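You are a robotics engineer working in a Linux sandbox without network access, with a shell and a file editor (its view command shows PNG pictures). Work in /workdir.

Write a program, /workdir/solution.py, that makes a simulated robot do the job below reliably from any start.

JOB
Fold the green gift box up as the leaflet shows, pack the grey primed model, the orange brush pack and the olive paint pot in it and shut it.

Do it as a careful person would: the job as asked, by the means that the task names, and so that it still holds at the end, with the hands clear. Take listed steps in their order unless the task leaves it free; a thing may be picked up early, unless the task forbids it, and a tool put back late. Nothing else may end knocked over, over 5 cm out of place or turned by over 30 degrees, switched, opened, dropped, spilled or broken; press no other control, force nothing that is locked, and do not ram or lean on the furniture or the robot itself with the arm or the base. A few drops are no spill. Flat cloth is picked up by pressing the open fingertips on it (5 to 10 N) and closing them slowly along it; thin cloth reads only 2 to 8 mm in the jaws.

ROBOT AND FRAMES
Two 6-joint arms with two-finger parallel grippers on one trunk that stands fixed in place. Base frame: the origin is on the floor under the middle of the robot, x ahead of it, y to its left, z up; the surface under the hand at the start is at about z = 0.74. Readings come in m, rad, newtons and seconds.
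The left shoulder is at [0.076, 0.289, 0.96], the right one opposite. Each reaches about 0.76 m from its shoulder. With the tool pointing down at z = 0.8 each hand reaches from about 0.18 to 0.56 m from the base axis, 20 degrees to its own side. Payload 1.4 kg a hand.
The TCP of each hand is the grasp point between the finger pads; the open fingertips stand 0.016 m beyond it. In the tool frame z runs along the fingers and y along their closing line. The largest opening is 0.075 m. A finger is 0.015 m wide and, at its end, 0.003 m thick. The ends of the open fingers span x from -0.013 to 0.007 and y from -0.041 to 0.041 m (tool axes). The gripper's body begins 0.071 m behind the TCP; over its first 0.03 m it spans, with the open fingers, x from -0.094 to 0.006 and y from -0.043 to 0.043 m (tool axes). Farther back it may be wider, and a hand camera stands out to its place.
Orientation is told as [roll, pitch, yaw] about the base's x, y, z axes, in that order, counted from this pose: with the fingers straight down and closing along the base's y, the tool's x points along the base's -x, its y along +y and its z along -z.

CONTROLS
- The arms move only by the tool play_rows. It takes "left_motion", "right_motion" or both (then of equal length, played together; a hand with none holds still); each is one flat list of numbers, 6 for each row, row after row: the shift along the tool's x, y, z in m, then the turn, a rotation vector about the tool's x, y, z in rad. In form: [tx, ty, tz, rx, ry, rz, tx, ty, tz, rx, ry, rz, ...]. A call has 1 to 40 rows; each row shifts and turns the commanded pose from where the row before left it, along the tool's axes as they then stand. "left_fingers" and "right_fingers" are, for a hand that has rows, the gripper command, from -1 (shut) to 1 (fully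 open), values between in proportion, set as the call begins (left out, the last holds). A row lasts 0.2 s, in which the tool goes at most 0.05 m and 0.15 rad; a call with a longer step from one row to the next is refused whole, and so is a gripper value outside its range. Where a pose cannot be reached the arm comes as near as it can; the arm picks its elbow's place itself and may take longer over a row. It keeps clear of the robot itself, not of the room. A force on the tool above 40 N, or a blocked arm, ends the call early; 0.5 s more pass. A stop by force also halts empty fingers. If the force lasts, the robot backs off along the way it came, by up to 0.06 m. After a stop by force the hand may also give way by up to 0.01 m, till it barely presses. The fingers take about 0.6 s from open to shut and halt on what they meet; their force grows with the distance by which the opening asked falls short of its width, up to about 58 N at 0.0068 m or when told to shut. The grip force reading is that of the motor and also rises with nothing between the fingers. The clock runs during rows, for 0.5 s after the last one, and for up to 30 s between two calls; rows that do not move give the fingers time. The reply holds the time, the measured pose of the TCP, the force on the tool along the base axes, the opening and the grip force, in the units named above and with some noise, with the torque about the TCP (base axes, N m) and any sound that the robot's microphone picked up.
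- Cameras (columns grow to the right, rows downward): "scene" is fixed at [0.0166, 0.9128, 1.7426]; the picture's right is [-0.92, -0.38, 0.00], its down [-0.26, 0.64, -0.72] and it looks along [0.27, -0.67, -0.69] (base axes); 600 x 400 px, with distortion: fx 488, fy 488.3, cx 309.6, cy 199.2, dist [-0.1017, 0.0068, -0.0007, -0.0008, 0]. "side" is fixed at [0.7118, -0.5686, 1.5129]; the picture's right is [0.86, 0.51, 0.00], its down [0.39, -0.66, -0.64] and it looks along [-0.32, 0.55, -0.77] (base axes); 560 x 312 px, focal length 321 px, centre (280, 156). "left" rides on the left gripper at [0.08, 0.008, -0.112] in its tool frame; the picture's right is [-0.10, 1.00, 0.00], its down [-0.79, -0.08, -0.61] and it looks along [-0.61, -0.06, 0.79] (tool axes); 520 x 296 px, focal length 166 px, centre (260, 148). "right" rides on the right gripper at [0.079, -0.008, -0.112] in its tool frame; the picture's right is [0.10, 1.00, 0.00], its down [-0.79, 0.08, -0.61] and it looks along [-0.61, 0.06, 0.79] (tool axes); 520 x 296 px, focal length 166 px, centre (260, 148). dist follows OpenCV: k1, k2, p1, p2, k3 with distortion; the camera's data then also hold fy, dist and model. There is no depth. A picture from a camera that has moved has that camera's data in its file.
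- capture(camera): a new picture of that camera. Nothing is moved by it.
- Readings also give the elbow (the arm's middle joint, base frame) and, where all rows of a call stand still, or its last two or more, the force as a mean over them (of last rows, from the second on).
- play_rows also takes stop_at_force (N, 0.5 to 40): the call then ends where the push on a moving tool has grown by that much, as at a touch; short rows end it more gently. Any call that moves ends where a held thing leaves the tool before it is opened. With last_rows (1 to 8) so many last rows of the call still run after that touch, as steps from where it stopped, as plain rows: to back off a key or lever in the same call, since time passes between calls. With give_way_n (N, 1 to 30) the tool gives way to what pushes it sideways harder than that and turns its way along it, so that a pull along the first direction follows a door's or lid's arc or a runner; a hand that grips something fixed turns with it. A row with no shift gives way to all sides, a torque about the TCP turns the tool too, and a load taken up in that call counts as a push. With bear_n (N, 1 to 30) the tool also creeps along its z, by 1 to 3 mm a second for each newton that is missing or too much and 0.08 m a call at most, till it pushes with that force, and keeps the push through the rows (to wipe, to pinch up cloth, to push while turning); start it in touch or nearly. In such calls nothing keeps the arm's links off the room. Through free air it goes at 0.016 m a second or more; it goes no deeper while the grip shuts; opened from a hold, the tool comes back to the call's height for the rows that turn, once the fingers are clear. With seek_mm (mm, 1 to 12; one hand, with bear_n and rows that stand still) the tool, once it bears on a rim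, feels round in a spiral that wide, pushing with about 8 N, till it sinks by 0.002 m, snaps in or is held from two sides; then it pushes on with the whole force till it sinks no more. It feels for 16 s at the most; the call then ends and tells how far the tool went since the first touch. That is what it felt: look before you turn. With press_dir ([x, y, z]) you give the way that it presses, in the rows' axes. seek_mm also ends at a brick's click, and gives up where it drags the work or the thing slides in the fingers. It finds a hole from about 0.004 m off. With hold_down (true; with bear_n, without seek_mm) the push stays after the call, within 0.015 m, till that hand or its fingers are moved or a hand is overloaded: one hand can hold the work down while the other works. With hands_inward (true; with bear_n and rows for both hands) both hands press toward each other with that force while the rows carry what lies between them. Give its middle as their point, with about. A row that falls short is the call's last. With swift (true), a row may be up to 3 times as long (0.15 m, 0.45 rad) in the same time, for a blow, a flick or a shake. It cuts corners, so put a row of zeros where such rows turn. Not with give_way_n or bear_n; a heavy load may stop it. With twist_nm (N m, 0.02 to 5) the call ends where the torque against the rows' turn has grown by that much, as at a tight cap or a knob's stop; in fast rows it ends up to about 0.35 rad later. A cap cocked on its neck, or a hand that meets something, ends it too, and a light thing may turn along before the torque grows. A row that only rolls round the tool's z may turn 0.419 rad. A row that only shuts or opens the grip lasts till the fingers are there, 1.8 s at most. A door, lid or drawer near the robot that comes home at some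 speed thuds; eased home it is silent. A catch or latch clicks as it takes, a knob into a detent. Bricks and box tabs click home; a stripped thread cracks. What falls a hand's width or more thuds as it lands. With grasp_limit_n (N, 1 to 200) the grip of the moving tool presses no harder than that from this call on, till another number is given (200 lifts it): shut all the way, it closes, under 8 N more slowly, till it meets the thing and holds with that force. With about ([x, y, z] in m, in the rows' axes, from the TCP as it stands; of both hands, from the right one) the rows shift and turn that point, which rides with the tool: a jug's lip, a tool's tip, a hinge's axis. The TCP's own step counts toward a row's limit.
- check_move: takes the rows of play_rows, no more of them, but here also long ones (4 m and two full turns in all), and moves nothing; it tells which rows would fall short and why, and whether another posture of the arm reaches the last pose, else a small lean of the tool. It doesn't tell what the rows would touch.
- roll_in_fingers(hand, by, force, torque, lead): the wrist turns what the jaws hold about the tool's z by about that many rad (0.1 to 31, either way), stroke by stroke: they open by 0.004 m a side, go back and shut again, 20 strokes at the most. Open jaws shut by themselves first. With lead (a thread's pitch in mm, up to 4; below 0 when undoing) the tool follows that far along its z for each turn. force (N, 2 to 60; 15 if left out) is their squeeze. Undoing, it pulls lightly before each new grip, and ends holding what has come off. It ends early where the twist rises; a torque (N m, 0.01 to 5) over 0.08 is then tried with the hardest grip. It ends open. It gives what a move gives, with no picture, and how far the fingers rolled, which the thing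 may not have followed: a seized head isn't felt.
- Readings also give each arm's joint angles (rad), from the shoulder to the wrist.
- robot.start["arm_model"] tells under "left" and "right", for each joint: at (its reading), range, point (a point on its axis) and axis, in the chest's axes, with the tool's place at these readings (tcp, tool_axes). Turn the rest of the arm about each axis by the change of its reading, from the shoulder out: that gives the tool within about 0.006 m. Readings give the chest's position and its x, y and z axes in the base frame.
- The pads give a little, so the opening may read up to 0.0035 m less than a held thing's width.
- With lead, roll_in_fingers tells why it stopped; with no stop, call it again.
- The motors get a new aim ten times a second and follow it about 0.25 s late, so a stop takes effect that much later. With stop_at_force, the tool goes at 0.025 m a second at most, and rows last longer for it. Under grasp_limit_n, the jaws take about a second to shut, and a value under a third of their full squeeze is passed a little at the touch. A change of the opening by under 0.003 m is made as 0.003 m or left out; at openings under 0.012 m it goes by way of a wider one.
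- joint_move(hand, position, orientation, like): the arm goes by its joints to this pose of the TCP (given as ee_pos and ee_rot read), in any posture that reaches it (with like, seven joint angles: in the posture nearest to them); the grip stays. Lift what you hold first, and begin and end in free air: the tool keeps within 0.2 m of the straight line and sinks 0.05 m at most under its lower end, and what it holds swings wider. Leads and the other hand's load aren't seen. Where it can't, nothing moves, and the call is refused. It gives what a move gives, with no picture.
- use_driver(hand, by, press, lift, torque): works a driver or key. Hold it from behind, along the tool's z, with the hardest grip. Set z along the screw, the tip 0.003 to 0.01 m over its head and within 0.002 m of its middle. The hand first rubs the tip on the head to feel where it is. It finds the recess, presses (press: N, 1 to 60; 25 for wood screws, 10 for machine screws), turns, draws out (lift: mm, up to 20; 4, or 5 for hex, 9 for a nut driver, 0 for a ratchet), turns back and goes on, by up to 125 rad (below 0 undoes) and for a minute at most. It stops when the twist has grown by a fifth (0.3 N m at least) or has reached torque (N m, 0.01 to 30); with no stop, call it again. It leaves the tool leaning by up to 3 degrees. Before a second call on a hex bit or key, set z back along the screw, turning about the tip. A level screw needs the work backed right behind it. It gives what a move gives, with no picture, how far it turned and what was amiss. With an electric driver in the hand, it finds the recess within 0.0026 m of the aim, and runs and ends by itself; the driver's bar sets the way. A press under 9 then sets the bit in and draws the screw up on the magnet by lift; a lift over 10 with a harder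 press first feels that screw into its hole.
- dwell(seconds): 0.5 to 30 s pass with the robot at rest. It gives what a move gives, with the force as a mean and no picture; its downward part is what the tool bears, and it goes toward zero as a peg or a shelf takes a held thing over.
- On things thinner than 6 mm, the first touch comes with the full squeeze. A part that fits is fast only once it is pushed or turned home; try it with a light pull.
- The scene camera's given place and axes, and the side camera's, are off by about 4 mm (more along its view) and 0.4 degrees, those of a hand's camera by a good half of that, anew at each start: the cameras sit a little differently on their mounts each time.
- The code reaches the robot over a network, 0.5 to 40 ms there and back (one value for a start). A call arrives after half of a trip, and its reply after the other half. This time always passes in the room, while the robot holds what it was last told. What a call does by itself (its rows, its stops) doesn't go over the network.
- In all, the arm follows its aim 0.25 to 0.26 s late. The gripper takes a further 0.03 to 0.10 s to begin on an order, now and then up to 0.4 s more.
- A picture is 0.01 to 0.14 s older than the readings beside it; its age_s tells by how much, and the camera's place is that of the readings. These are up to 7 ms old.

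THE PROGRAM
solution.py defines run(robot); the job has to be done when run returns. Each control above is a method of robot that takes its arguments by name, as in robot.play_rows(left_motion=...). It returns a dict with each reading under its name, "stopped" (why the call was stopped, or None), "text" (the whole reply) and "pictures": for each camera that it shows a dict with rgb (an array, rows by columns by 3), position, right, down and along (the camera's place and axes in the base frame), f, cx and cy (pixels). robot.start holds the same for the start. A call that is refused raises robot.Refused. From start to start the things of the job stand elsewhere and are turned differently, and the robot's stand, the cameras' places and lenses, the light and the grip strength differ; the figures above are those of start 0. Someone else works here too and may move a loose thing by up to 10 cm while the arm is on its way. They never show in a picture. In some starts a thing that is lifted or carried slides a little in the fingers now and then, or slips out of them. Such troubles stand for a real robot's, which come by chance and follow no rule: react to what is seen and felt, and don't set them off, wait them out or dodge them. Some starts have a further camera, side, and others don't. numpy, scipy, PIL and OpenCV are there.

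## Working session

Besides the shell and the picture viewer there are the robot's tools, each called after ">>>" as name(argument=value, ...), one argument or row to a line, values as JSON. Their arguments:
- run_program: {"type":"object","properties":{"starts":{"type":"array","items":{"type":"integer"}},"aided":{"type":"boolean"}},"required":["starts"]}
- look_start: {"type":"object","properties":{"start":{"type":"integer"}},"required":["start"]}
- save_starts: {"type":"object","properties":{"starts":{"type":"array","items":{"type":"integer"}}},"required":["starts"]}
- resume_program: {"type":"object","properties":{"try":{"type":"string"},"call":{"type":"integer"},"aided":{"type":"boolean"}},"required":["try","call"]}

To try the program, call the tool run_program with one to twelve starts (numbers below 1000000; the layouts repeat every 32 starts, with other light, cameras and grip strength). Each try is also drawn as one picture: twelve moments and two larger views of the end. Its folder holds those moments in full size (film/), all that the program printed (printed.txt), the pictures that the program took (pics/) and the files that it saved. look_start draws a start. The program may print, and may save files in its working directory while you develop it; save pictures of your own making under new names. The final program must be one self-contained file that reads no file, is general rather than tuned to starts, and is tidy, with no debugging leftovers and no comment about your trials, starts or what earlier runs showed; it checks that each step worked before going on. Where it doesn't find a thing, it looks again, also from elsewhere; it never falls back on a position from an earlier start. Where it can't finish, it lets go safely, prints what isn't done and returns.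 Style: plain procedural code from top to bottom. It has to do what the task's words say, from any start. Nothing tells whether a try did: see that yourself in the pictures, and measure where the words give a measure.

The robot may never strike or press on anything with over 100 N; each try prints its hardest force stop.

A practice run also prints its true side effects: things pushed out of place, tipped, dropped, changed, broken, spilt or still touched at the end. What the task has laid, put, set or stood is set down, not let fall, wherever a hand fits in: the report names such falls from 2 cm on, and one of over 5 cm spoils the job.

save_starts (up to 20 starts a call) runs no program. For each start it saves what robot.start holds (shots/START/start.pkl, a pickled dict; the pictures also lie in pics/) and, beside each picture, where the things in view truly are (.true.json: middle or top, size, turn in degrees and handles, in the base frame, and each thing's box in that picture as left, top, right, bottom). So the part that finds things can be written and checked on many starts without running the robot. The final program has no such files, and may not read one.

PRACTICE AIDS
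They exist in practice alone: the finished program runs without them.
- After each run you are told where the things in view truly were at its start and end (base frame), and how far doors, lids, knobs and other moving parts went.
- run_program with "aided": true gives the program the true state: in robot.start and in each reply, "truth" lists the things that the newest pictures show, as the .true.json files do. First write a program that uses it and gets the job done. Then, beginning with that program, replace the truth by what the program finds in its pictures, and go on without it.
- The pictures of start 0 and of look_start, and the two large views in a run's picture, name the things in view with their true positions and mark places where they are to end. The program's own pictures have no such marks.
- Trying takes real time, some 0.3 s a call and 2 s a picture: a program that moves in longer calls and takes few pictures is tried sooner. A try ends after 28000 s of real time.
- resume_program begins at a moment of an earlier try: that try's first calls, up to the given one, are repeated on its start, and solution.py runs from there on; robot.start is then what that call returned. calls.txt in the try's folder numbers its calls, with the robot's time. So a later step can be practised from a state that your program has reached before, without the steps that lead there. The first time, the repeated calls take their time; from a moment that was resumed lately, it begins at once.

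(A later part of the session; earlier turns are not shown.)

```bash
cd /workdir; cat src/a_arm.py src/b_card.py
```

```text
"""Folds the green gift box as its leaflet shows, packs the model, the brush pack and the paint pot, and shuts it."""
from types import SimpleNamespace

import cv2
import numpy as np
from scipy import ndimage
from scipy.optimize import least_squares
from scipy.spatial.transform import Rotation

TABLE = 0.74
UP = np.array([0.0, 0.0, 1.0])
DOWNWARD = np.diag([-1.0, 1, -1])
SIDE = {'left': 1.0, 'right': -1.0}
OTHER = {'left': 'right', 'right': 'left'}
NOTHING = np.zeros((0, 4))


class Miss(Exception):
    """An attempt went wrong; the step may be tried again."""


class GiveUp(Exception):
    """The job cannot be finished."""


# ---------------------------------------------------------------- geometry

def turn(axis, angle):
    angle = np.asarray(angle, float)
    M = np.zeros(angle.shape + (3, 3))
    i, j = (axis + 1) % 3, (axis + 2) % 3
    M[..., axis, axis] = 1
    M[..., i, i] = M[..., j, j] = np.cos(angle)
    M[..., j, i] = np.sin(angle)
    M[..., i, j] = -np.sin(angle)
    return M


def apply(M, v):
    return (M @ np.asarray(v, float)[..., None])[..., 0]


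def inverse(M):
    return np.swapaxes(M, -1, -2)


def length(v):
    return np.linalg.norm(v, axis=-1)


def wrap(angle):
    return (angle + np.pi) % (2 * np.pi) - np.pi


def cos(degrees):
    return np.cos(np.radians(degrees))


def sin(degrees):
    return np.sin(np.radians(degrees))


def grid(*lists):
    return [g.ravel() for g in np.meshgrid(*lists, indexing='ij')]


def lying(pose):
    """The axes and the origin of something that lies on the table at (x, y, yaw)."""
    pose = np.asarray(pose, float)
    return turn(2, pose[..., 2]), pose * [1, 1, 0] + TABLE * UP


def carried(points, pose):
    M, origin = lying(pose)
    return np.asarray(points) @ inverse(M) + origin[..., None, :]


def spheres(points, radius):
    return np.c_[points, np.full(len(points), radius)]


def gap(a, b):
    """Least distance from each set of spheres in a to all spheres in b."""
    a, b = np.float32(a), np.float32(b).reshape(-1, 4)
    square = (a[..., :3] ** 2).sum(-1)[..., None] + (b[:, :3] ** 2).sum(-1) - 2 * a[..., :3] @ b[:, :3].T
    return ((np.sqrt(np.maximum(square, 0)) - b[:, 3]).min(-1, initial=1) - a[..., 3]).min(-1)


# ---------------------------------------------------------------- the arms

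LOW = np.array([-2.5, -1.536, -1.536, -1.536, -1.536, -2.059])
HIGH = np.array([2.5, 2.059, 1.483, 1.536, 1.536, 2.059])
STIFFNESS = np.array([80.0, 80, 80, 10, 10, 10])
FRICTION = np.array([0.6, 0.8, 0.8, 0.08, 0.08, 0.08])
FLEX = np.array([0, 0.0008, 0.0012, 0.010, 0.008, 0])
LINK_WEIGHTS = np.array([1.47, 0.98, 0.47, 0.4, 0.5]) * 9.81
WRIST_TO_TCP = np.array([0.1663, 0, -0.044])
WRIST_TO_TOOL = np.array([[0, 0, 1.0], [0, 1, 0], [-1, 0, 0]])
TIP = np.array([-0.0015, 0, 0.016])
# Spheres in the tool frame (mm): x, y, z, radius, and 0 for one sphere, 1 for one on each jaw, 2 for a fixed pair.
HAND_BALLS = np.array([(2, 0, 12, 8, 1), (4, 6, -14, 9, 1), (6, 20, -58, 9, 1), (-35, 12, -25, 12, 1), (-78, 22, -56, 11, 1),
                       (-19, 40, -88, 10, 2), (-80, 31, -85, 14, 2), (-44, 0, -115, 28, 0), (-43, 0, -156, 33, 0),
                       (8, 0, -133, 10, 0), (42, 0, -124, 10, 0), (90, 0, -123, 15, 0)])
FINGER_BALLS, ARM_BALLS = 8, 7


def shoulder(hand):
    return np.array([0.06, 0.3 * SIDE[hand], 0.96])


def chain(hand, q):
    """TCP position and axes, and each joint's place and axis, for any array of joint angles."""
    R1 = turn(2, q[..., 0])
    R2 = R1 @ turn(1, q[..., 1])
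    R3 = R2 @ turn(1, q[..., 2])
    R4 = R3 @ turn(1, q[..., 3])
    R5 = R4 @ turn(2, q[..., 4])
    R6 = R5 @ turn(0, q[..., 5])
    p2 = shoulder(hand) + R1 @ [0.02, 0, 0]
    p3 = p2 + R2 @ [0, 0, 0.264]
    p4 = p3 + R3 @ [0.245, 0, 0.06]
    p5 = p4 + R4 @ [0.074, 0, 0]
    places = np.stack([shoulder(hand) + 0 * p2, p2, p3, p4, p5, p5], -2)
    axes = np.stack([R1[..., 2], R1[..., 1], R1[..., 1], R1[..., 1], R4[..., 2], R6[..., 0]], -2)
    return p5 + R6 @ WRIST_TO_TCP, R6 @ WRIST_TO_TOOL, places, axes, (R3, R4, R5)


def forward(hand, q):
    return chain(hand, q)[:2]


def backward(hand, p, R):
    """Joint angles for a pose of the TCP."""
    R6 = R @ WRIST_TO_TOOL.T
    w = p - R6 @ WRIST_TO_TCP - shoulder(hand)
    q1 = np.arctan2(w[..., 1], w[..., 0])
    M = turn(2, -q1) @ R6
    q5 = np.arcsin(np.clip(M[..., 1, 0], -1, 1))
    pitch = np.arctan2(-M[..., 2, 0], M[..., 0, 0])
    N = inverse(turn(1, pitch) @ turn(2, q5)) @ M
    x = np.hypot(w[..., 0], w[..., 1]) - 0.02 - 0.074 * np.cos(pitch)
    z = w[..., 2] + 0.074 * np.sin(pitch)
    upper, fore = 0.264, np.hypot(0.245, 0.06)
    bend = np.arccos(np.clip((x * x + z * z - upper ** 2 - fore ** 2) / (2 * upper * fore), -1, 1))
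    q2 = np.arctan2(x, z) - np.arctan2(fore * np.sin(bend), upper + fore * np.cos(bend))
    q3 = bend - np.arctan2(0.245, 0.06)
    return np.stack([q1, q2, q3, pitch - q2 - q3, q5, np.arctan2(N[..., 2, 1], N[..., 1, 1])], -1)


def joint_room(q):
    """Distance (rad) to the nearest joint limit or to the stretched elbow."""
    return np.minimum(np.minimum(q - LOW, HIGH - q).min(-1), 0.5 * (q[..., 2] + 1.1))


def sag(R, places, axes):
    """Angles by which the joints give under the arm's own weight, unseen by the motors."""
    centres = np.concatenate([(places[..., 1:4, :] + places[..., 2:5, :]) / 2,
                              places[..., 4:5, :] + R[..., None, :, 2] * np.array([[0.02], [0.085]])], -2)
    borne = np.triu(np.ones((6, 5)), -1) * LINK_WEIGHTS
    lever = borne @ centres - borne.sum(1)[:, None] * places
    return FLEX * (lever[..., 0] * axes[..., 1] - lever[..., 1] * axes[..., 0])


def aim(S, hand, point, R, tip, force):
    """Joint readings that put the tool's point tip at point, and the command that makes it push with force there."""
    q = backward(hand, point - apply(R, tip), R)
    _, R, places, axes, _ = chain(hand, q)
    torque = apply(np.cross(axes, point[..., None, :] - places), force)
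    rest = q - S.offset[hand] - sag(R, places, axes) + FLEX * torque
    return rest, rest + torque / STIFFNESS


def read_pose(S, hand):
    roll, pitch, yaw = S.reply[hand + '_ee_rot']
    return np.array(S.reply[hand + '_ee_pos']), turn(2, yaw) @ turn(1, pitch) @ turn(0, roll) @ DOWNWARD


def read_joints(S, hand):
    return backward(hand, *read_pose(S, hand))


def bent_joints(S, hand, q):
    """The joint readings q with what weight and load add to them, but without the joints' own offsets."""
    return q + sag(*chain(hand, q)[1:4]) - FLEX * STIFFNESS * (S.command[hand] - q)


def felt(S, hand, tip=TIP):
    """Where the tool's point tip is, and the force it pushes with, from how far the joints lag."""
    p, R, places, axes, _ = chain(hand, bent_joints(S, hand, read_joints(S, hand)) + S.offset[hand])
    levers = np.cross(axes, p + R @ tip - places) / FRICTION[:, None]
    return p + R @ tip, np.linalg.lstsq(levers, STIFFNESS * (S.command[hand] - read_joints(S, hand)) / FRICTION, rcond=None)[0]


def width(S, hand):
    return S.reply[hand + '_gripper_width']


def balls(hand, q, opening):
    """The hand and the forearm as spheres: rows of x, y, z, radius."""
    p, R, P, _, (R3, R4, R5) = chain(hand, q)
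    groups = [(p, R, [(x, s * (y + 500 * opening * (kind == 1)), z, r) for x, y, z, r, kind in HAND_BALLS for s in (1, -1)[:1 + (kind > 0)]]),
              (P[..., 4, :], R5, [(0, 0, -5, 30), (0, 0, 68, 36)]), (P[..., 3, :], R4, [(15, 0, 5, 50)]),
              (P[..., 2, :], R3, [(220, 0, 60, 44), (160, 0, 57, 38), (100, 0, 50, 40), (40, 0, 50, 60)])]
    centres = np.concatenate([origin[..., None, :] + np.array(rows)[:, :3] / 1000 @ inverse(M) for origin, M, rows in groups], -2)
    radii = np.array([row[3] / 1000 for _, _, rows in groups for row in rows])
    return np.concatenate([centres, np.broadcast_to(radii[:, None], centres.shape[:-1] + (1,))], -1)


def plate_gap(points):
    """Distance to the plate that carries the two shoulders."""
    d = np.maximum([-0.3, -0.433, 0.797] - points, points - [0.163, 0.433, 0.87])
    return length(np.maximum(d, 0)) + np.minimum(d.max(-1), 0)


def body_gap(hand, a):
    return np.minimum((plate_gap(a[..., :3]) - a[..., 3]).min(-1), gap(a[..., :-3, :], [0.07, 0.3 * SIDE[hand], 0.93, 0.07]))


def finger_gap(q, opening):
    """How far points, given in the tool frame, are outside the fingers."""
    x, y, z = q[..., 0], np.abs(q[..., 1]) - opening / 2, q[..., 2]
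    return np.max([z - 0.016, x + 0.07 * z - 0.0071, (z - x - 0.025) / 1.414, (y + 0.36 * z - 0.0088) / 1.063, -y - (opening == 0), -z - 0.071], 0)


def palm_gap(q):
    """How far points, given in the tool frame, are outside the gripper's body and its camera."""
    body = (np.abs(q - np.float32([-0.044, 0, -0.086])) - np.float32([0.05, 0.043, 0.015])).max(-1)
    return np.min([body] + [length(q - np.float32([x, y, z]) / 1000) - r / 1000 for x, y, z, r, kind in HAND_BALLS if not kind], 0)


# ---------------------------------------------------------------- the card

CARD = 0.0028
# Half of the blank (mm): each panel's parent, a point of its crease with the way outward (degrees), and its outline.
HALF_PANELS = {
    'floor': (None, (0, 0, 0), [(0, -76.6), (91.4, -76.6), (91.4, 76.6), (0, 76.6)]),
    'side': ('floor', (91.4, 0, 0), [(91.4, -74), (139.5, -74), (139.5, 74), (91.4, 74)]),
    'front ear': ('side', (116, -73.2, -90), [(94, -73.2), (94, -132), (127, -132), (138, -112), (138, -73.2)]),
    'back ear': ('side', (116, 73.2, 90), [(138, 73.2), (138, 111), (127, 131), (94, 131), (94, 73.2)]),
    'front wall': ('floor', (0, -76.6, -90), [(0, -125.7), (91, -125.7), (91, -76.6), (0, -76.6)]),
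    'wall top': ('front wall', (0, -125.7, -90), [(0, -132.4), (88, -132.4), (88, -125.7), (0, -125.7)]),
    'inner wall': ('wall top', (0, -132.4, -90),
                   [(0, -178), (33, -178), (34, -181), (66, -181), (67, -178), (85, -178), (88, -132.4), (0, -132.4)]),
    'back wall': ('floor', (0, 76.6, 90), [(0, 76.6), (90, 76.6), (90, 125.6), (0, 125.6)]),
    'lid': ('back wall', (0, 125.6, 90), [(0, 125.6), (87, 125.6), (87, 268.4), (0, 268.4)]),
    'wing': ('lid', (87, 212, 0), [(87, 133), (97, 137), (108, 148), (118, 163), (126, 177), (126, 247), (87, 261)]),
    'flap': ('lid', (0, 268.4, 90), [(0, 268.4), (82, 268.4), (70, 309), (0, 309)])}


def inside(outline, points):
    """How far each point lies inside an outline (m)."""
    return np.array([cv2.pointPolygonTest(np.float32(outline[:, :2] * 1000), (x * 1000, y * 1000), True) for x, y, *_ in points]) / 1000


def face_points(outline, spacing):
    x, y = grid(*[np.linspace(a, b, int((b - a) / spacing) + 2) for a, b in zip(outline.min(0)[:2], outline.max(0)[:2])])
    points = np.c_[x, y, 0 * x]
    return points[inside(outline, points) > -0.001]


def make_panels():
    """The blank's panels; 'near' and 'far' are as the robot sees them when the lid lies to its left."""
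    panels = {}
    for name, (parent, (x, y, outward), half) in HALF_PANELS.items():
        half = np.array(half) / 1000
        for sign, prefix in ((1, 'far '), (-1, 'near ')) if half[0, 0] else ((1, ''),):
            outline = (half * [sign, 1])[::sign] if prefix else np.r_[half[1:-1], half[-2:0:-1] * [-1, 1]]
            outline = np.c_[outline, np.zeros(len(outline))]
            panels[prefix + name] = SimpleNamespace(
                parent=prefix + parent if parent == 'side' else parent, crease=np.array([sign * x, y, 0]) / 1000,
                axes=turn(2, np.radians(outward + 180 * (sign < 0 and outward == 0))), outline=outline,
                fine=face_points(outline, 0.007), coarse=face_points(outline, 0.018))
    return panels


PANELS = make_panels()
HINGES = list(PANELS)[1:]


def frames(box, folds):
    """For each panel, the turn and the shift that carry its points from the flat blank to the room.

    Besides the creases' angles, folds may hold 'pitch' and 'roll', by which the floor is tipped up on its front or a side crease."""
    M, origin = lying(box)
    pitch, roll = folds.get('pitch', 0), folds.get('roll', 0)
    tipped, foot = turn(0, np.radians(pitch)) @ turn(1, -np.radians(roll)), np.array([-0.0914 * np.sign(roll), -0.078, 0])
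    placed = {'floor': (M @ tipped, origin + CARD / 2 * UP + M @ (foot - tipped @ foot))}
    for name in HINGES:
        panel = PANELS[name]
        R, t = placed[panel.parent]
        fold = panel.axes @ turn(1, -np.radians(folds[name])) @ panel.axes.T
        placed[name] = R @ fold, t + R @ (panel.crease - fold @ panel.crease)
    return placed


def card_points(box, folds, kind='coarse', without=()):
    return np.concatenate([getattr(PANELS[name], kind) @ R.T + t for name, (R, t) in frames(box, folds).items() if name not in without])


def standing(points):
    return points[points[:, 2] > TABLE + 0.012]


def crease_frame(box, folds, name, own=False):
    """A point of a panel's crease and the axes (out, along, up) there, on the panel's parent or on the panel itself."""
    panel = PANELS[name]
    M, t = frames(box, folds)[name if own else panel.parent]
    return M @ panel.crease + t, M @ panel.axes
```

```bash
cd /workdir; cat src/d_plan.py src/e_move.py
```

```text
# ---------------------------------------------------------------- planning

GOOD = 0.8
LEANS = range(-36, 37, 12)


def step(out, up, tilt=0, push=(0, 0), finger=0, back=0, along=0, folds=None, across=1):
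    """A pose of the hand in axes (out, along, up), with its jaws across the line 'along'.

    out, up: the working point (mm); tilt: of the fingers toward out (degrees); push: out and up (N), and along;
    finger: the working point's place between the fingertips (mm outward); back: a retreat along the fingers (mm);
    folds: the creases that differ from the present ones at this step; across: 0 turns the jaws along the line."""
    return SimpleNamespace(point=np.array([out, 0, up]) / 1000, tilt=tilt, push=np.array([push[0], along, push[1]], float),
                           finger=finger / 1000, back=back / 1000, folds=folds or {}, across=across)


def polar(angle, radius, tilt=None, **more):
    """A step on a panel that stands at this angle to its parent, by default with the fingers in the panel's plane."""
    return step(radius * cos(angle), radius * sin(angle), angle - 90 if tilt is None else tilt, **more)


def make_ways(S, hands, places, steps, flip, lean, cost, opening, tilt=0.0, low_corner=False):
    """One way through the steps for each flip of the camera's side and lean about the jaws' line.

    places has an origin and axes for each step. With low_corner, the working point is the fingertip's lowest corner."""
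    points, turns, tips, forces = [], [], [], []
    corner = np.clip(np.sin(lean) * flip / 0.1, -1, 1) * 0.0075 * low_corner
    for (origin, axes), s in zip(places, steps):
        turns.append(axes @ turn(1, -np.radians(s.tilt + tilt)) @ turn(0, lean) @ turn(2, -flip * s.across * np.pi / 2) @ DOWNWARD)
        points.append(origin + apply(axes, s.point) - s.back * turns[-1][..., 2])
        tips.append(TIP + np.c_[-corner, flip * s.finger, 0 * corner])
        forces.append(apply(axes, s.push) + 0 * points[-1])
    states = [{**S.folds, **s.folds} for s in steps]
    return SimpleNamespace(hands=hands, box=S.box, poses=[np.stack(a, 1) for a in (points, turns, tips, forces)], opening=opening,
                           cost=cost + 0 * lean, room=np.ones(len(lean)), states=states,
                           card=np.concatenate([card_points(S.box, folds, 'outline') for folds in states]))


def keep_off_card(S, ways, part, touched=(), opening=0.0, margin=0.0005, states=None):
    """Marks down the ways in which, at these steps, the fingers meet a panel other than the touched ones or the palm meets any."""
    for k in part:
        point, R, tip = [a[:, k] for a in ways.poses[:3]]
        tcp, R = np.float32(point - apply(R, tip)), np.float32(R)
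        for folds in states or [ways.states[k]]:
            fine, coarse = card_points(S.box, folds, 'fine', touched), standing(card_points(S.box, folds))
            fine = np.float32(standing(fine[gap(spheres(fine, 0)[:, None], spheres(np.unique(point.round(2), axis=0), 0)) < 0.1]))
            fingers = finger_gap((fine - tcp[:, None]) @ R, opening).min(-1, initial=1)
            palm = palm_gap((np.float32(coarse) - tcp[:, None]) @ R).min(-1, initial=1)
            ways.room = np.minimum(ways.room, (np.minimum(fingers, palm - 0.004) - margin) / 0.003)
    return ways


def crease_ways(S, name, steps, shifts=(0,), leans=LEANS, opening=0.04, hands=SIDE, own=False, flips=(1, -1), best_lean=0):
    """Ways through steps at a panel's crease, shifted along it (mm); the first shift and best_lean are preferred."""
    shift, flip, lean = grid(np.array(shifts) / 1000, flips, np.radians(leans))
    places = [crease_frame(S.box, {**S.folds, **s.folds}, name, own) for s in steps]
    places = [(origin + shift[:, None] * axes[:, 1], axes) for origin, axes in places]
    cost = 0.4 * np.abs(np.abs(lean) - np.radians(best_lean)) + 2 * np.abs(shift - shift[0])
    return make_ways(S, hands, places, steps, flip, lean, cost, opening, low_corner=PANELS[name].parent == 'floor' and not own)


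def hold_ways(S, spots, push, lines=(0, 45, 90, 135), states=None, hands=SIDE, leans=(0, -18, 18, -36, 36)):
    """Ways to pin the card to the table with shut fingers at one of the spots (mm), pushing as given in the box's axes."""
    k, line, flip, lean = grid(np.arange(len(spots)), np.radians(lines), (1, -1), np.radians(leans))
    place = carried(np.c_[spots, np.zeros(len(spots))] / 1000, S.box)[k], turn(2, S.box[2] + line)
    steps = [step(0, 60), step(0, 11), step(0, 3, push=(0, -4)), step(0, 3)]
    ways = make_ways(S, hands, [place] * 4, steps, flip, lean, 0.3 * np.abs(lean), 0.0, low_corner=True)
    ways.poses[3][:, 3] = turn(2, S.box[2]) @ push
    ways.spot = np.array(spots)[k]
    return keep_off_card(S, keep_off_card(S, ways, [0], margin=0.002), [3], margin=0.004, states=states)


def moved(poses, old, new):
    """Poses that ride along as the box goes from old to new; new may have one pose for each step."""
    (A, a), (B, b) = lying(old), lying(new)
    M = B @ A.T
    return [apply(M, poses[0] - a) + b, M @ poses[1], poses[2], apply(M, poses[3])]


def rate(S, hand, poses, opening, room=1.0, things=()):
    """How well the arm can do each row of poses (GOOD is with ease, 0 not at all), and its spheres as it truly stands and as commanded."""
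    points, R, tips, forces = poses
    true = backward(hand, points - apply(R, tips), R)
    backing = np.where((forces[..., 2] < -2.5) & (points[..., 2] < TABLE + 0.07), points[..., 0] - S.edge, 1).min(-1)
    score = np.minimum(np.minimum(room, backing / 0.025), joint_room(true).min(-1) / 0.15 + 0.5)
    k = np.flatnonzero(score > 0)
    joints = np.stack(aim(S, hand, *[a[k] for a in poses]), 1)
    lag = length(np.diff(forward(hand, joints)[0], axis=1)).max((1, 2))
    score[k] = np.min([score[k], joint_room(joints).min((1, 2)) / 0.15, (0.108 - lag) / 0.02], 0)
    joints[:, 0] = true[k]
    shapes, k = balls(hand, joints[score[k] > 0], opening), k[score[k] > 0]
    bulk = shapes[:, 0, :, FINGER_BALLS:]
    over = (bulk[..., 2] - bulk[..., 3]).min((1, 2)) - TABLE
    clear = np.minimum(wall_gap(S, shapes[:, 0]), gap(shapes[:, 0], np.concatenate([NOTHING, *things]))).min(1)
    score[k] = np.min([score[k], (body_gap(hand, shapes).min((1, 2)) - 0.005) / 0.02, (over - 0.008) / 0.012, clear / 0.01], 0)
    return np.minimum(score, GOOD), dict(zip(k, shapes))


def options(S, sets, box, things=()):
    """The ways of these sets that a hand can do with the box at this pose, the best first."""
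    found = []
    for ways in sets:
        poses = moved(ways.poses, ways.box, box)
        for hand in ways.hands:
            score, shapes = rate(S, hand, poses, ways.opening, ways.room, things)
            found += [SimpleNamespace(hand=hand, index=k, box=box, poses=[a[k] for a in poses], opening=ways.opening, shape=shapes[k],
                                      score=score[k], cost=ways.cost[k] / 2, at=None, extra=np.zeros(6)) for k in np.flatnonzero(score > 0)]
    return sorted(found, key=lambda way: way.cost - way.score)


def moved_points(S, points, box):
    M, origin = lying(S.box)
    return carried(np.atleast_2d(points - origin) @ M, box).reshape(np.shape(points))


def card_room(S, points, box):
    """How well points of the card keep off the robot and the furniture, and the card stays on the table, with the box at this pose."""
    points, middle = moved_points(S, points, box), moved_points(S, card_points(S.box, S.folds), box).mean(0)
    return min((plate_gap(points).min() - 0.004) / 0.015, wall_gap(S, spheres(points, 0)) / 0.012, (min(middle[0], box[0]) - S.edge - 0.035) / 0.03)


def job(work, aid=(), meet=(slice(None), [3]), in_line=(0, 1.0)):
    """Sets of ways for the working hand and for the aiding hand.

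    meet: the steps of each at which the hands must keep apart; in_line: an axis of the box, and how far apart along it the hands may push."""
    return SimpleNamespace(work=work, aid=aid, meet=meet, in_line=in_line)


def choose(S, task, box, things=()):
    """The score and the best way, or pair of ways, for a job with the box at this pose."""
    limit = card_room(S, task.work[0].card, box)
    workers = options(S, task.work, box, things) if limit > 0 else []
    if not workers or not task.aid:
        return (min(limit, workers[0].score), workers[:1]) if workers else (0, [])
    helpers, best, top = options(S, task.aid, box, things), (0, []), -0.5
    axis = turn(2, box[2])[:, task.in_line[0]]
    for way in workers[:40]:
        near = [h for h in helpers if h.hand != way.hand and min(way.score, h.score) - way.cost - h.cost > top
                and abs((h.poses[0][-1] - way.poses[0][2]) @ axis) <= task.in_line[1]][:100]
        if near:
            apart = gap(np.array([h.shape[:, task.meet[1]].reshape(-1, 4) for h in near]), way.shape[:, task.meet[0]])
            for helper, space in zip(near, (apart - 0.008) / 0.022):
                score = min(way.score, helper.score, space)
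                if score > 0 and score - way.cost - helper.cost > top:
                    top, best = score - way.cost - helper.cost, (min(score, limit), [way, helper])
    return best


# ---------------------------------------------------------------- moving

def rows_through(starts, goals, speed):
    """Rows that lead the commands of one or both arms through lists of joint angles; speed is in m a row."""
    rows, now = {hand: [] for hand in goals}, dict(starts)
    for k, pace in enumerate(np.broadcast_to(speed, max(len(g) for g in goals.values()))):
        ends, count = {hand: g[min(k, len(g) - 1)] for hand, g in goals.items()}, 1
        for hand, end in ends.items():
            p, R = forward(hand, np.linspace(now[hand], end, 9))
            count = max(count, 8 * length(np.diff(p, axis=0)).max() / pace, 8 * Rotation.from_matrix(inverse(R[:-1]) @ R[1:]).magnitude().max() / 0.14)
        for hand, end in ends.items():
            p, R = forward(hand, np.linspace(now[hand], end, int(np.ceil(count)) + 1))
            rows[hand] += np.c_[apply(inverse(R[:-1]), np.diff(p, axis=0)), Rotation.from_matrix(inverse(R[:-1]) @ R[1:]).as_rotvec()].tolist()
            now[hand] = end
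    return rows


def play(S, goals, speed=0.02, still=0, jaws=None, **options):
    """Moves one or both arms through lists of joint angles, with the jaws set to this opening as they begin."""
    rows = {hand: r + [[0.0] * 6] * still for hand, r in rows_through(S.command, goals, speed).items()}
    for hand in goals:
        S.command[hand] = goals[hand][-1]
        if jaws is not None:
            options[hand + '_fingers'] = float(np.clip(jaws / 0.0375 - 1, -1, 1))
    for k in range(0, len(rows[hand]), 40):
        S.reply = S.robot.play_rows(**{h + '_motion': sum(r[k:k + 40], []) for h, r in rows.items()}, **options)
        S.sounds += str(S.reply.get('heard', ''))
        trouble = S.reply['stopped'] or next((f'{key}: {value}' for key, value in S.reply.items() if 'out of reach' in key), None)
        if trouble:
            S.adrift.update(goals)
            raise Miss(trouble)


def settle(S, hand):
    """Makes the arm's command known again, by a move of its joints to where it stands."""
    p, R = read_pose(S, hand)
    yaw, pitch, roll = Rotation.from_matrix(R @ DOWNWARD).as_euler('ZYX')
    S.command[hand] = read_joints(S, hand)
    try:
        S.reply = S.robot.joint_move(hand=hand, position=p.tolist(), orientation=[roll, pitch, yaw], like=S.reply[hand + '_joint angles'])
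        S.adrift.discard(hand)
    except S.robot.Refused:
        S.adrift.add(hand)


def wait(S, seconds):
    S.reply = S.robot.dwell(seconds=seconds)


def arm_now(S, hand):
    return balls(hand, np.array([S.command[hand], read_joints(S, hand) + S.offset[hand]]), width(S, hand)).reshape(-1, 4)


def obstacles(S, hand):
    return np.concatenate([spheres(standing(card_points(S.box, S.folds)), 0.004), arm_now(S, OTHER[hand]) + [0, 0, 0, 0.012], *item_spheres(S)])


def air(S, hand, q, opening, things):
    """How much free air there is round a hand at these joint angles."""
    b = balls(hand, q + S.offset[hand], opening)
    return np.min([gap(b, things), wall_gap(S, b), body_gap(hand, b) + 0.005, (b[..., 2] - b[..., 3]).min(-1) - TABLE - 0.01], 0)


def route(S, hand, goal, jaws=None, load=NOTHING, **options):
    """Moves a hand through free air to these joint angles, round the card, the things and the other arm; load is a held thing in the tool frame."""
    things, start, opening, random = obstacles(S, hand), S.command[hand], max(width(S, hand), jaws or 0), np.random.default_rng(0)

    def cost(vias):
        knots = np.r_[[start], vias, [goal]]
        path = np.concatenate([np.linspace(a, b, int(np.abs(b - a).max() / 0.06) + 2) for a, b in zip(knots, knots[1:])])
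        room, (tcp, R) = air(S, hand, path, opening, things), forward(hand, path + S.offset[hand])
        if len(load):
            b = np.dstack([tcp[:, None] + load[:, :3] @ inverse(R), np.tile(load[:, 3], (len(path), 1))])
            room = np.minimum(room, np.minimum(gap(b, things), wall_gap(S, b))) + 0.015
        need = np.min([0.03 + 0 * room, room[0] + 0.2 * length(tcp - tcp[0]), room[-1] + 0.2 * length(tcp - tcp[-1])], 0)
        lack = np.maximum(need - room, 0)
        return (lack ** 2).sum() * 4000 + length(np.diff(knots, axis=0)).sum() + 100 * np.maximum(0.04 - joint_room(vias), 0).sum(), lack.max()

    def shifted(q, back, rise):
        p, R = forward(hand, q)
        other = backward(hand, p - back * R[:, 2] + max(TABLE + rise - p[2], 0) * UP, R)
        return other if joint_room(other) > 0.04 else q

    ends = [(0, 0), (0.04, 0), (0, 0.09), (0, 0.14), (0.08, 0.2)]
    best = min([np.array([shifted(start, *a), shifted(goal, *b)]) for a in ends for b in ends], key=lambda vias: cost(vias)[0])
    least = cost(best)
    for k in range(300):
        if least[1] < 0.004:
            break
        trial = best + random.normal(0, (0.12 if len(load) else 0.35) * 0.994 ** k, (2, 6)) * (random.random((2, 6)) < 0.4)
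        outcome = cost(trial)
        if outcome[0] < least[0]:
            best, least = trial, outcome
    play(S, {hand: [*best, goal]}, 0.02 if len(load) else 0.045, jaws=jaws, **options)


def home(hand):
    return backward(hand, np.array([0.27, 0.42 * SIDE[hand], 1.0]), turn(1, -0.25) @ DOWNWARD)


def camera_joints(S, hand, eye, target, heading):
    """Joint angles that put a hand's camera at eye, with target in the clear part of its picture; heading is where the picture's foot points."""
    ahead = (target - eye) / length(target - eye)[..., None]
    across = np.cross(ahead, -turn(2, heading)[..., 0])
    across /= length(across)[..., None]
    R = np.stack([np.cross(across, ahead), across, ahead], -1) @ turn(1, 0.42)
    return backward(hand, eye - R @ S.mount[hand][0], R) - S.offset[hand]


def view_from(S, hand, eye, target, heading):
    """A list with a view of the table at target from as near to this place and heading (degrees) as is free; empty if nothing near is."""
    changes = np.stack(grid(np.arange(-0.2, 0.11, 0.04), np.arange(-0.36, 0.37, 0.04), (-0.04, 0, 0.04), (0, -20, 20, -40, 40)), 1)
    changes = changes[np.argsort(length(changes * [1, 1, 1.2, 0.003]))]
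    q = camera_joints(S, hand, eye + changes[:, :3], np.r_[target[:2], TABLE], np.radians(heading + changes[:, 3]))
    q = q[joint_room(q) > 0.1][:200]
    free = q[air(S, hand, q, 0.0, obstacles(S, hand)) > 0.035]
    if len(free):
        route(S, hand, free[0], 0.0, still=2, grasp_limit_n=200)
    return [take_view(S, hand) for _ in free[:1]]


def joints_of(S, way, steps):
    """The joint readings and commands for these steps of a way, where the box, or the item that the way is for, now stands."""
    return aim(S, way.hand, *[a[list(steps)] for a in moved(way.poses, way.box, S.box if way.at is None else way.at)])


def follow(S, way, steps, speed=0.02, fix=0, **options):
    """Plays steps of a way; fix is how often the joints' friction is then made up for."""
    rest, command = joints_of(S, way, steps)
    play(S, {way.hand: command}, speed, **options)
    for _ in range(fix):
        play(S, {way.hand: [S.command[way.hand] + 0.7 * (rest[-1] - read_joints(S, way.hand))]}, speed)


def together(S, parts, speed=0.015, **options):
    """Plays steps of two ways at once; parts has each way with its steps."""
    play(S, {way.hand: joints_of(S, way, steps)[1] for way, steps in parts}, speed, **options)


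def steer(S, parts, speed=0.008):
    """Like together, but after each move the hands make up for how far they have fallen short, and keep that up from then on."""
    for k in np.repeat(range(len(parts[0][1])), 2):
        aims = [(way, *joints_of(S, way, [steps[k]])) for way, steps in parts]
        play(S, {way.hand: command + way.extra for way, _, command in aims}, speed, still=1)
        for way, rest, _ in aims:
            way.extra += 0.6 * (rest[0] - read_joints(S, way.hand))
            way.extra /= max(1, length(np.diff(forward(way.hand, rest + [0 * way.extra, way.extra])[0], axis=0))[0] / 0.035)


def make_room(S, way):
    """Sends the other hand away if it is near where this way leads."""
    other = OTHER[way.hand]
    if gap(way.shape.reshape(-1, 4), arm_now(S, other)) < 0.05:
        route(S, other, home(other))


def arrive(S, way, jaws=None):
    route(S, way.hand, joints_of(S, way, [0])[1][0], way.opening if jaws is None else jaws, still=1, grasp_limit_n=200)


def withdraw(S, hand):
    p, R = forward(hand, S.command[hand])
    back = backward(hand, p - 0.05 * R[:, 2] + 0.01 * UP, R)
    if p[2] < TABLE + 0.2 and joint_room(back) > 0.03:
        play(S, {hand: [back]}, 0.015)
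    route(S, hand, home(hand))


def let_go(S):
    """After a mishap: takes the load off both hands, opens them a little and draws them back."""
    for attempt in range(5):
        try:
            for hand in SIDE:
                if hand in S.adrift:
                    settle(S, hand)
                if attempt == 0:
                    play(S, {hand: [read_joints(S, hand)]}, 0.02, 3, min(width(S, hand) + 0.016, 0.075), grasp_limit_n=200)
            for hand in list(SIDE)[::(-1) ** attempt]:
                withdraw(S, hand)
            if not S.adrift:
                return
        except Miss:
            continue
```

```bash
cd /workdir; cat src/f_jobs.py
```

```text
def sweep_job(S):
    def edge(roll, push, lift, out=48):
        return step(out, -1.4, -10 - roll / 2, (-push, lift), 22, folds={'roll': roll, 'near side': roll})
    steps = [step(60, 40, -10, finger=22), step(60, 7, -10, finger=22), step(60, -1.4, -10, (0, -3), 22), step(48, -1.4, -10, (-7, -2), 22)]
    steps += [edge(roll, 7, 1.4 * min(1, roll / 12)) for roll in (1, 6, 12, 20, 30, 40, 48, 56)]
    steps += [edge(45, 7, 0.3), edge(35, 5, 0.3), edge(26, 4, 0.3), edge(24, 0, 0, 73)]
    tipped = [{**S.folds, 'roll': roll, 'near side': roll} for roll in (20, 40, 58)]
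    work = crease_ways(S, 'far side', steps, (0, -20, 20, -40, 40), range(-24, 25, 12), 0.044)
    aid = hold_ways(S, [(-104.4, y) for y in (0, -30, 30)], (3.5, 0, -17), states=tipped)
    return job([work], [aid], in_line=(1, 0.021))


def fold_steps(name, radius, first):
    up = [polar(angle, radius, push=(0, -3 - 2 * (angle > 100)), folds={name: angle}) for angle in (first, 72, 90, 108, 125)]
    down = [polar(angle, radius, push=(0, -2), folds={name: angle}) for angle in (108, 90, 72)]
    return up + down + [polar(72, radius, back=55, folds={name: 70})]


def far_side_job(S, hands=SIDE):
    steps = [step(62, 45, -35, finger=27), step(62, 5, -35, finger=27), step(34, 0, -35, (-1, -2), 27)] + fold_steps('far side', 21, 55)
    return job([crease_ways(S, 'far side', steps, (0, -20, 20, -40, 40), opening=0.055, hands=hands)])


def near_side_job(S):
    work = []
    for tilt in (-40, -34, -28):
        steps = [step(62, 40, tilt, finger=21), step(62, 7, tilt, finger=21), step(62, -1.4, tilt, (0, -3), 21), step(30, -1.4, tilt, (-4, -3), 21),
                 step(28, -1.4, tilt, (-2, -3), 5)] + fold_steps('near side', 34, 90 + tilt)
        work.append(crease_ways(S, 'near side', steps, (0, -25, 25, -50, 50), opening=0.036))
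        work[-1].cost += (tilt + 40) / 30
    return job(work)


def press_job(S, name):
    def onto(angle, radius, *push):
        return polar(angle, radius, 0, push=push, finger=-3, folds={name: angle})
    steps = [step(50, 74, finger=-3), step(45, 29, finger=-3), onto(100, 33, -3, 0), onto(125, 34, -4, -4), onto(138, 35, -4, -9), onto(149, 35, -4, -13),
             onto(138, 35, -2, -5), onto(115, 34, -1, 0), step(20, 34, finger=-3), step(20, 74, finger=-3)]
    aid = hold_ways(S, [(x, y) for x in (0, -40, 40) for y in (-100, 100, -150, 160)], PANELS[name].axes @ [2, 0, -14])
    return job([crease_ways(S, name, steps, (0, -20, 20), range(-24, 25, 12), 0.0)], [aid])


def ear_job(S, name, top):
    now, side = S.folds[name], {PANELS[name].parent: 88}
    first, rest = max(now + 10, 10), 0.6 * top + 4
    def at(angle, radius=36, **more):
        return polar(angle, radius, folds={name: angle, **side}, **more)
    middle = (first + now) / 2
    steps = [polar(middle, 38, first - 90, back=back) for back in (50, 0)]
    steps += [at(angle) for angle in np.linspace(first, top, 5)] + [at((top + rest) / 2), at(rest), at(rest, back=50)]
    work = crease_ways(S, name, steps, [0], [s * a for s in (1, -1) for a in (90, 78, 102, 66, 114)], 0.04, best_lean=90)
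    aid = hold_ways(S, [(x, y) for x in (0, -60, 60) for y in (-40, 40, -150, 160)], (0, 0, -12))
    aid.cost += 4 * length(aid.spot / 1000 - PANELS[name].crease[:2])
    return job([keep_off_card(S, work, range(2, 7), [name])], [aid])


def front_job(S):
    def link(wall, inner, *push, roll=0):
        folds = {'front wall': wall, 'wall top': inner - wall, 'roll': roll}
        return step(49 * cos(wall) + 25 * cos(inner), 49 * sin(wall) + 25 * sin(inner), inner - 90, push or (0, 0), folds=folds)
    steps = [step(125, 69, -46, finger=28), step(115, 13, -46, finger=28), step(80, 13, -46, finger=28), step(78, 13, -46),
             link(25, 55, 0, 3), link(50, 70, -4, 3), link(75, 80, -5, 1), link(90, 88, -5, 0), link(80, 85), link(58, 78), link(58, 78)]
    steps[-1].back = 0.06
    work = crease_ways(S, 'front wall', steps, [-50], opening=0.05)
    steps = [step(10, 79, -3), polar(87, 26, -3), step(0, 70, -3), step(1, 40, -2, (0, -5)), step(1, 26, -2, (0, -8), along=4),
             step(1, 26, -2, (0, -8), along=5), polar(90, 26, 2), step(0, 79)]
    aid = crease_ways(S, 'near side', steps, (-15, -30, 0, 15), opening=0.02)
    return job([work], [aid], (slice(2, 9), slice(2, 6)))


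def upright_job(S, name, angle):
    steps = [polar(90, 28, back=50), polar(90, 28), polar(angle, 28, folds={name: angle})]
    return job([keep_off_card(S, crease_ways(S, name, steps, (0, -20, 20)), [1], [name], 0.04)])


def roll_job(S):
    def upon(angle, radius, normal, toward):
        c, s = cos(angle), sin(angle)
        return step(-radius * s + 1.4 * c, 49 + radius * c + 1.4 * s, 0, (toward * s - normal * c, -normal * s - toward * c), -29)
    steps = [step(85, 119, finger=-29), step(85, 65, finger=-29), step(40, 71, 0, (-1, 0), -29), upon(0, 36, 3, 0), upon(25, 32, 5, 1.5),
             upon(45, 24, 7, 3), upon(65, 18, 10, 3), upon(85, 17, 13, 2), upon(100, 17, 17, 0), step(-16, 43, 0, (2, -24), -29),
             step(-16, 24, 0, (3, -8), -29), step(-3, 17, 0, (0, -4)), step(-3, 11, 0, (0, -20)), step(-3, 11), step(-3, 63),
             step(-6, 61), step(-6, 51, 0, (0, -10)), step(-6, 51, 0, (0, -20)), step(-6, 51, 0, (0, -30)), step(-6, 51), step(-3, 90)]
    work = crease_ways(S, 'front wall', steps, (0, -12, 12), range(-24, 25, 12), 0.055)
    aid = hold_ways(S, [(x, y) for x in (0, -20, 20) for y in (13, 28, 43)], (0, -2, -18))
    return job([work], [aid], in_line=(0, 0.021))


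def wall_grip(S, steps, shifts=(0, -25, 25)):
    return crease_ways(S, 'front wall', steps, shifts, range(-30, 31, 15), 0.045)


def back_job(S):
    def tray(pitch, push, back=0):
        return step(-3.3, 23, push=(0, -push), back=back, folds={'pitch': pitch})
    def flap(pitch, wall, lid, back=0, push=0):
        return step(19, 0, -90, (3 * push, 1.5 * push), back=back, folds={'pitch': pitch, 'back wall': wall, 'lid': lid})
    aid = wall_grip(S, [tray(0, 0, 60), tray(0, 0), tray(12, 3), tray(25, 3), tray(12, 4), tray(0, 8)])
    steps = [flap(25, 0, 0, 60), flap(25, 0, 0), flap(12, 13, 0)] + [flap(0, wall, 0, push=1) for wall in (25, 45, 70, 91)]
    steps += [flap(0, 93, 0), flap(0, 70, 0), flap(0, 54, 0), flap(0, 54, 0, 50)]
    work = crease_ways(S, 'flap', steps, (0, -30, 30), range(-30, 31, 15), 0.06, own=True)
    return job([work], [aid], (slice(None), [5]))


def twist_job(S, name, first, top, shifts):
    now, wall, rest = S.folds[name], S.folds['back wall'], 0.595 * top + 2
    middle, last, work = (first + now) / 2 if now > 30 else first, max(rest, first - 10), []
    for end in (15, 30, 45, 60, 75):
        steps = [polar(middle, 20, first - 90, back=back) for back in (45, 0)] + [polar(first, 20, folds={name: first})]
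        steps += [polar(angle, 20, folds={name: angle, 'back wall': wall + (end - wall) * share})
                  for angle, share in (((first + top) / 2, 0.5), (top, 1), ((top + rest) / 2, 0.5))]
        steps += [polar(last, 20, folds={name: last}), polar(last, 20, back=45, folds={name: rest})]
        work.append(keep_off_card(S, crease_ways(S, name, steps, shifts, range(-75, 76, 15), 0.03), (2, 3, 4), [name]))
        work[-1].cost += abs(end - wall) / 200
    aid = wall_grip(S, [step(-3.3, 23, back=60), step(-3.3, 23), step(-3.3, 23, push=(0, -8))])
    return job(work, [aid], (slice(None), [2]))


def shut_job(S):
    def upon(out, up, *push):
        """The backs of both fingers over the front wall."""
        return step(out, up, -30, push or (0, 0), across=0)
    def pinch(lid, flap, *push, back=0):
        """The outer finger on the flap and the inner one on the lid."""
        reach = 142.8 + 28 * cos(flap) / sin(flap) + 1.4
        return step(reach * sin(lid) + 28 * cos(lid) - 153.2, 50.4 + reach * cos(lid) - 28 * sin(lid), 54 - lid, push or (0, 0), 25, back)
    def lid(wall, angle, tilt, push, out=122, off=0, finger=0, brace=0):
        wall, angle = max(wall, S.folds['back wall']), max(angle, S.folds['lid'])
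        a = wall + angle
        return step(out, -3 - off, -tilt - a, (-brace * cos(a), push + brace * sin(a)), finger, folds={'back wall': wall, 'lid': angle})
    def span(angle, tilt, push, brace=0):
        """One finger on the lid and the other behind the back wall."""
        return lid(90, angle, tilt, push, (73 * cos(tilt) - 0.8 + 3 * cos(angle)) / sin(angle), 0, -37, brace)
    ajar = np.clip(S.folds['lid'] + 14, 62, 69)
    steps = [upon(-4, 90), upon(-12, 66), upon(-12, 55, 0, -3), upon(-12, 55, -2, -17), upon(-12, 55, 0, -3), upon(-10, 60), upon(32, 75), upon(32, 155),
             pinch(54, 50, back=28), pinch(54, 50), pinch(ajar, 56, 0.5, -1.5), pinch(ajar, 75, -1.5, -1.5), pinch(ajar, 93, -3, -2),
             pinch(ajar + 1, 110, -3.5, -2.3), pinch(71, 110, -3, -1.5), pinch(78, 108, -3, -1.5), pinch(78, 100, -2, -1, back=5),
             pinch(78, 84, back=12), pinch(78, 70, back=70)]
    aid = crease_ways(S, 'front wall', steps, [0], (0, -10, 10, -20, 20), 0.05)
    steps = [lid(0, 0, 58, 0, 175, 22), lid(0, 0, 58, 0, 125, 12), lid(50, 0, 58, 0.5), lid(70, 0, 55, 1), lid(90, 0, 52, 1.5), lid(90, 20, 48, 2),
             lid(90, 38, 45, 2.3, 95), lid(90, 46, 42, 3, 62), lid(90, 46, 42, 3, 60, 0, -37), lid(90, 51, 42, 3, 62, 0, -37), span(54, 44, 3),
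             span(54, 44, 0, 0.5), span(54, 44, 0, 1.5), span(54, 44, 0, 2.5), span(56, 43, 0, 3), span(68, 40, 0, 3), span(78, 38, 4, 3),
             span(82, 36, 9, 2), span(88, 30, 10, 1), span(90, 26, 14), span(90, 26, 0), lid(90, 90, 26, 0, 60, 60, -37)]
    work = crease_ways(S, 'lid', steps, [0], range(-30, 31, 15), 0.07, own=True)
    return job([work], [aid], (slice(0, 6), [3]))
```

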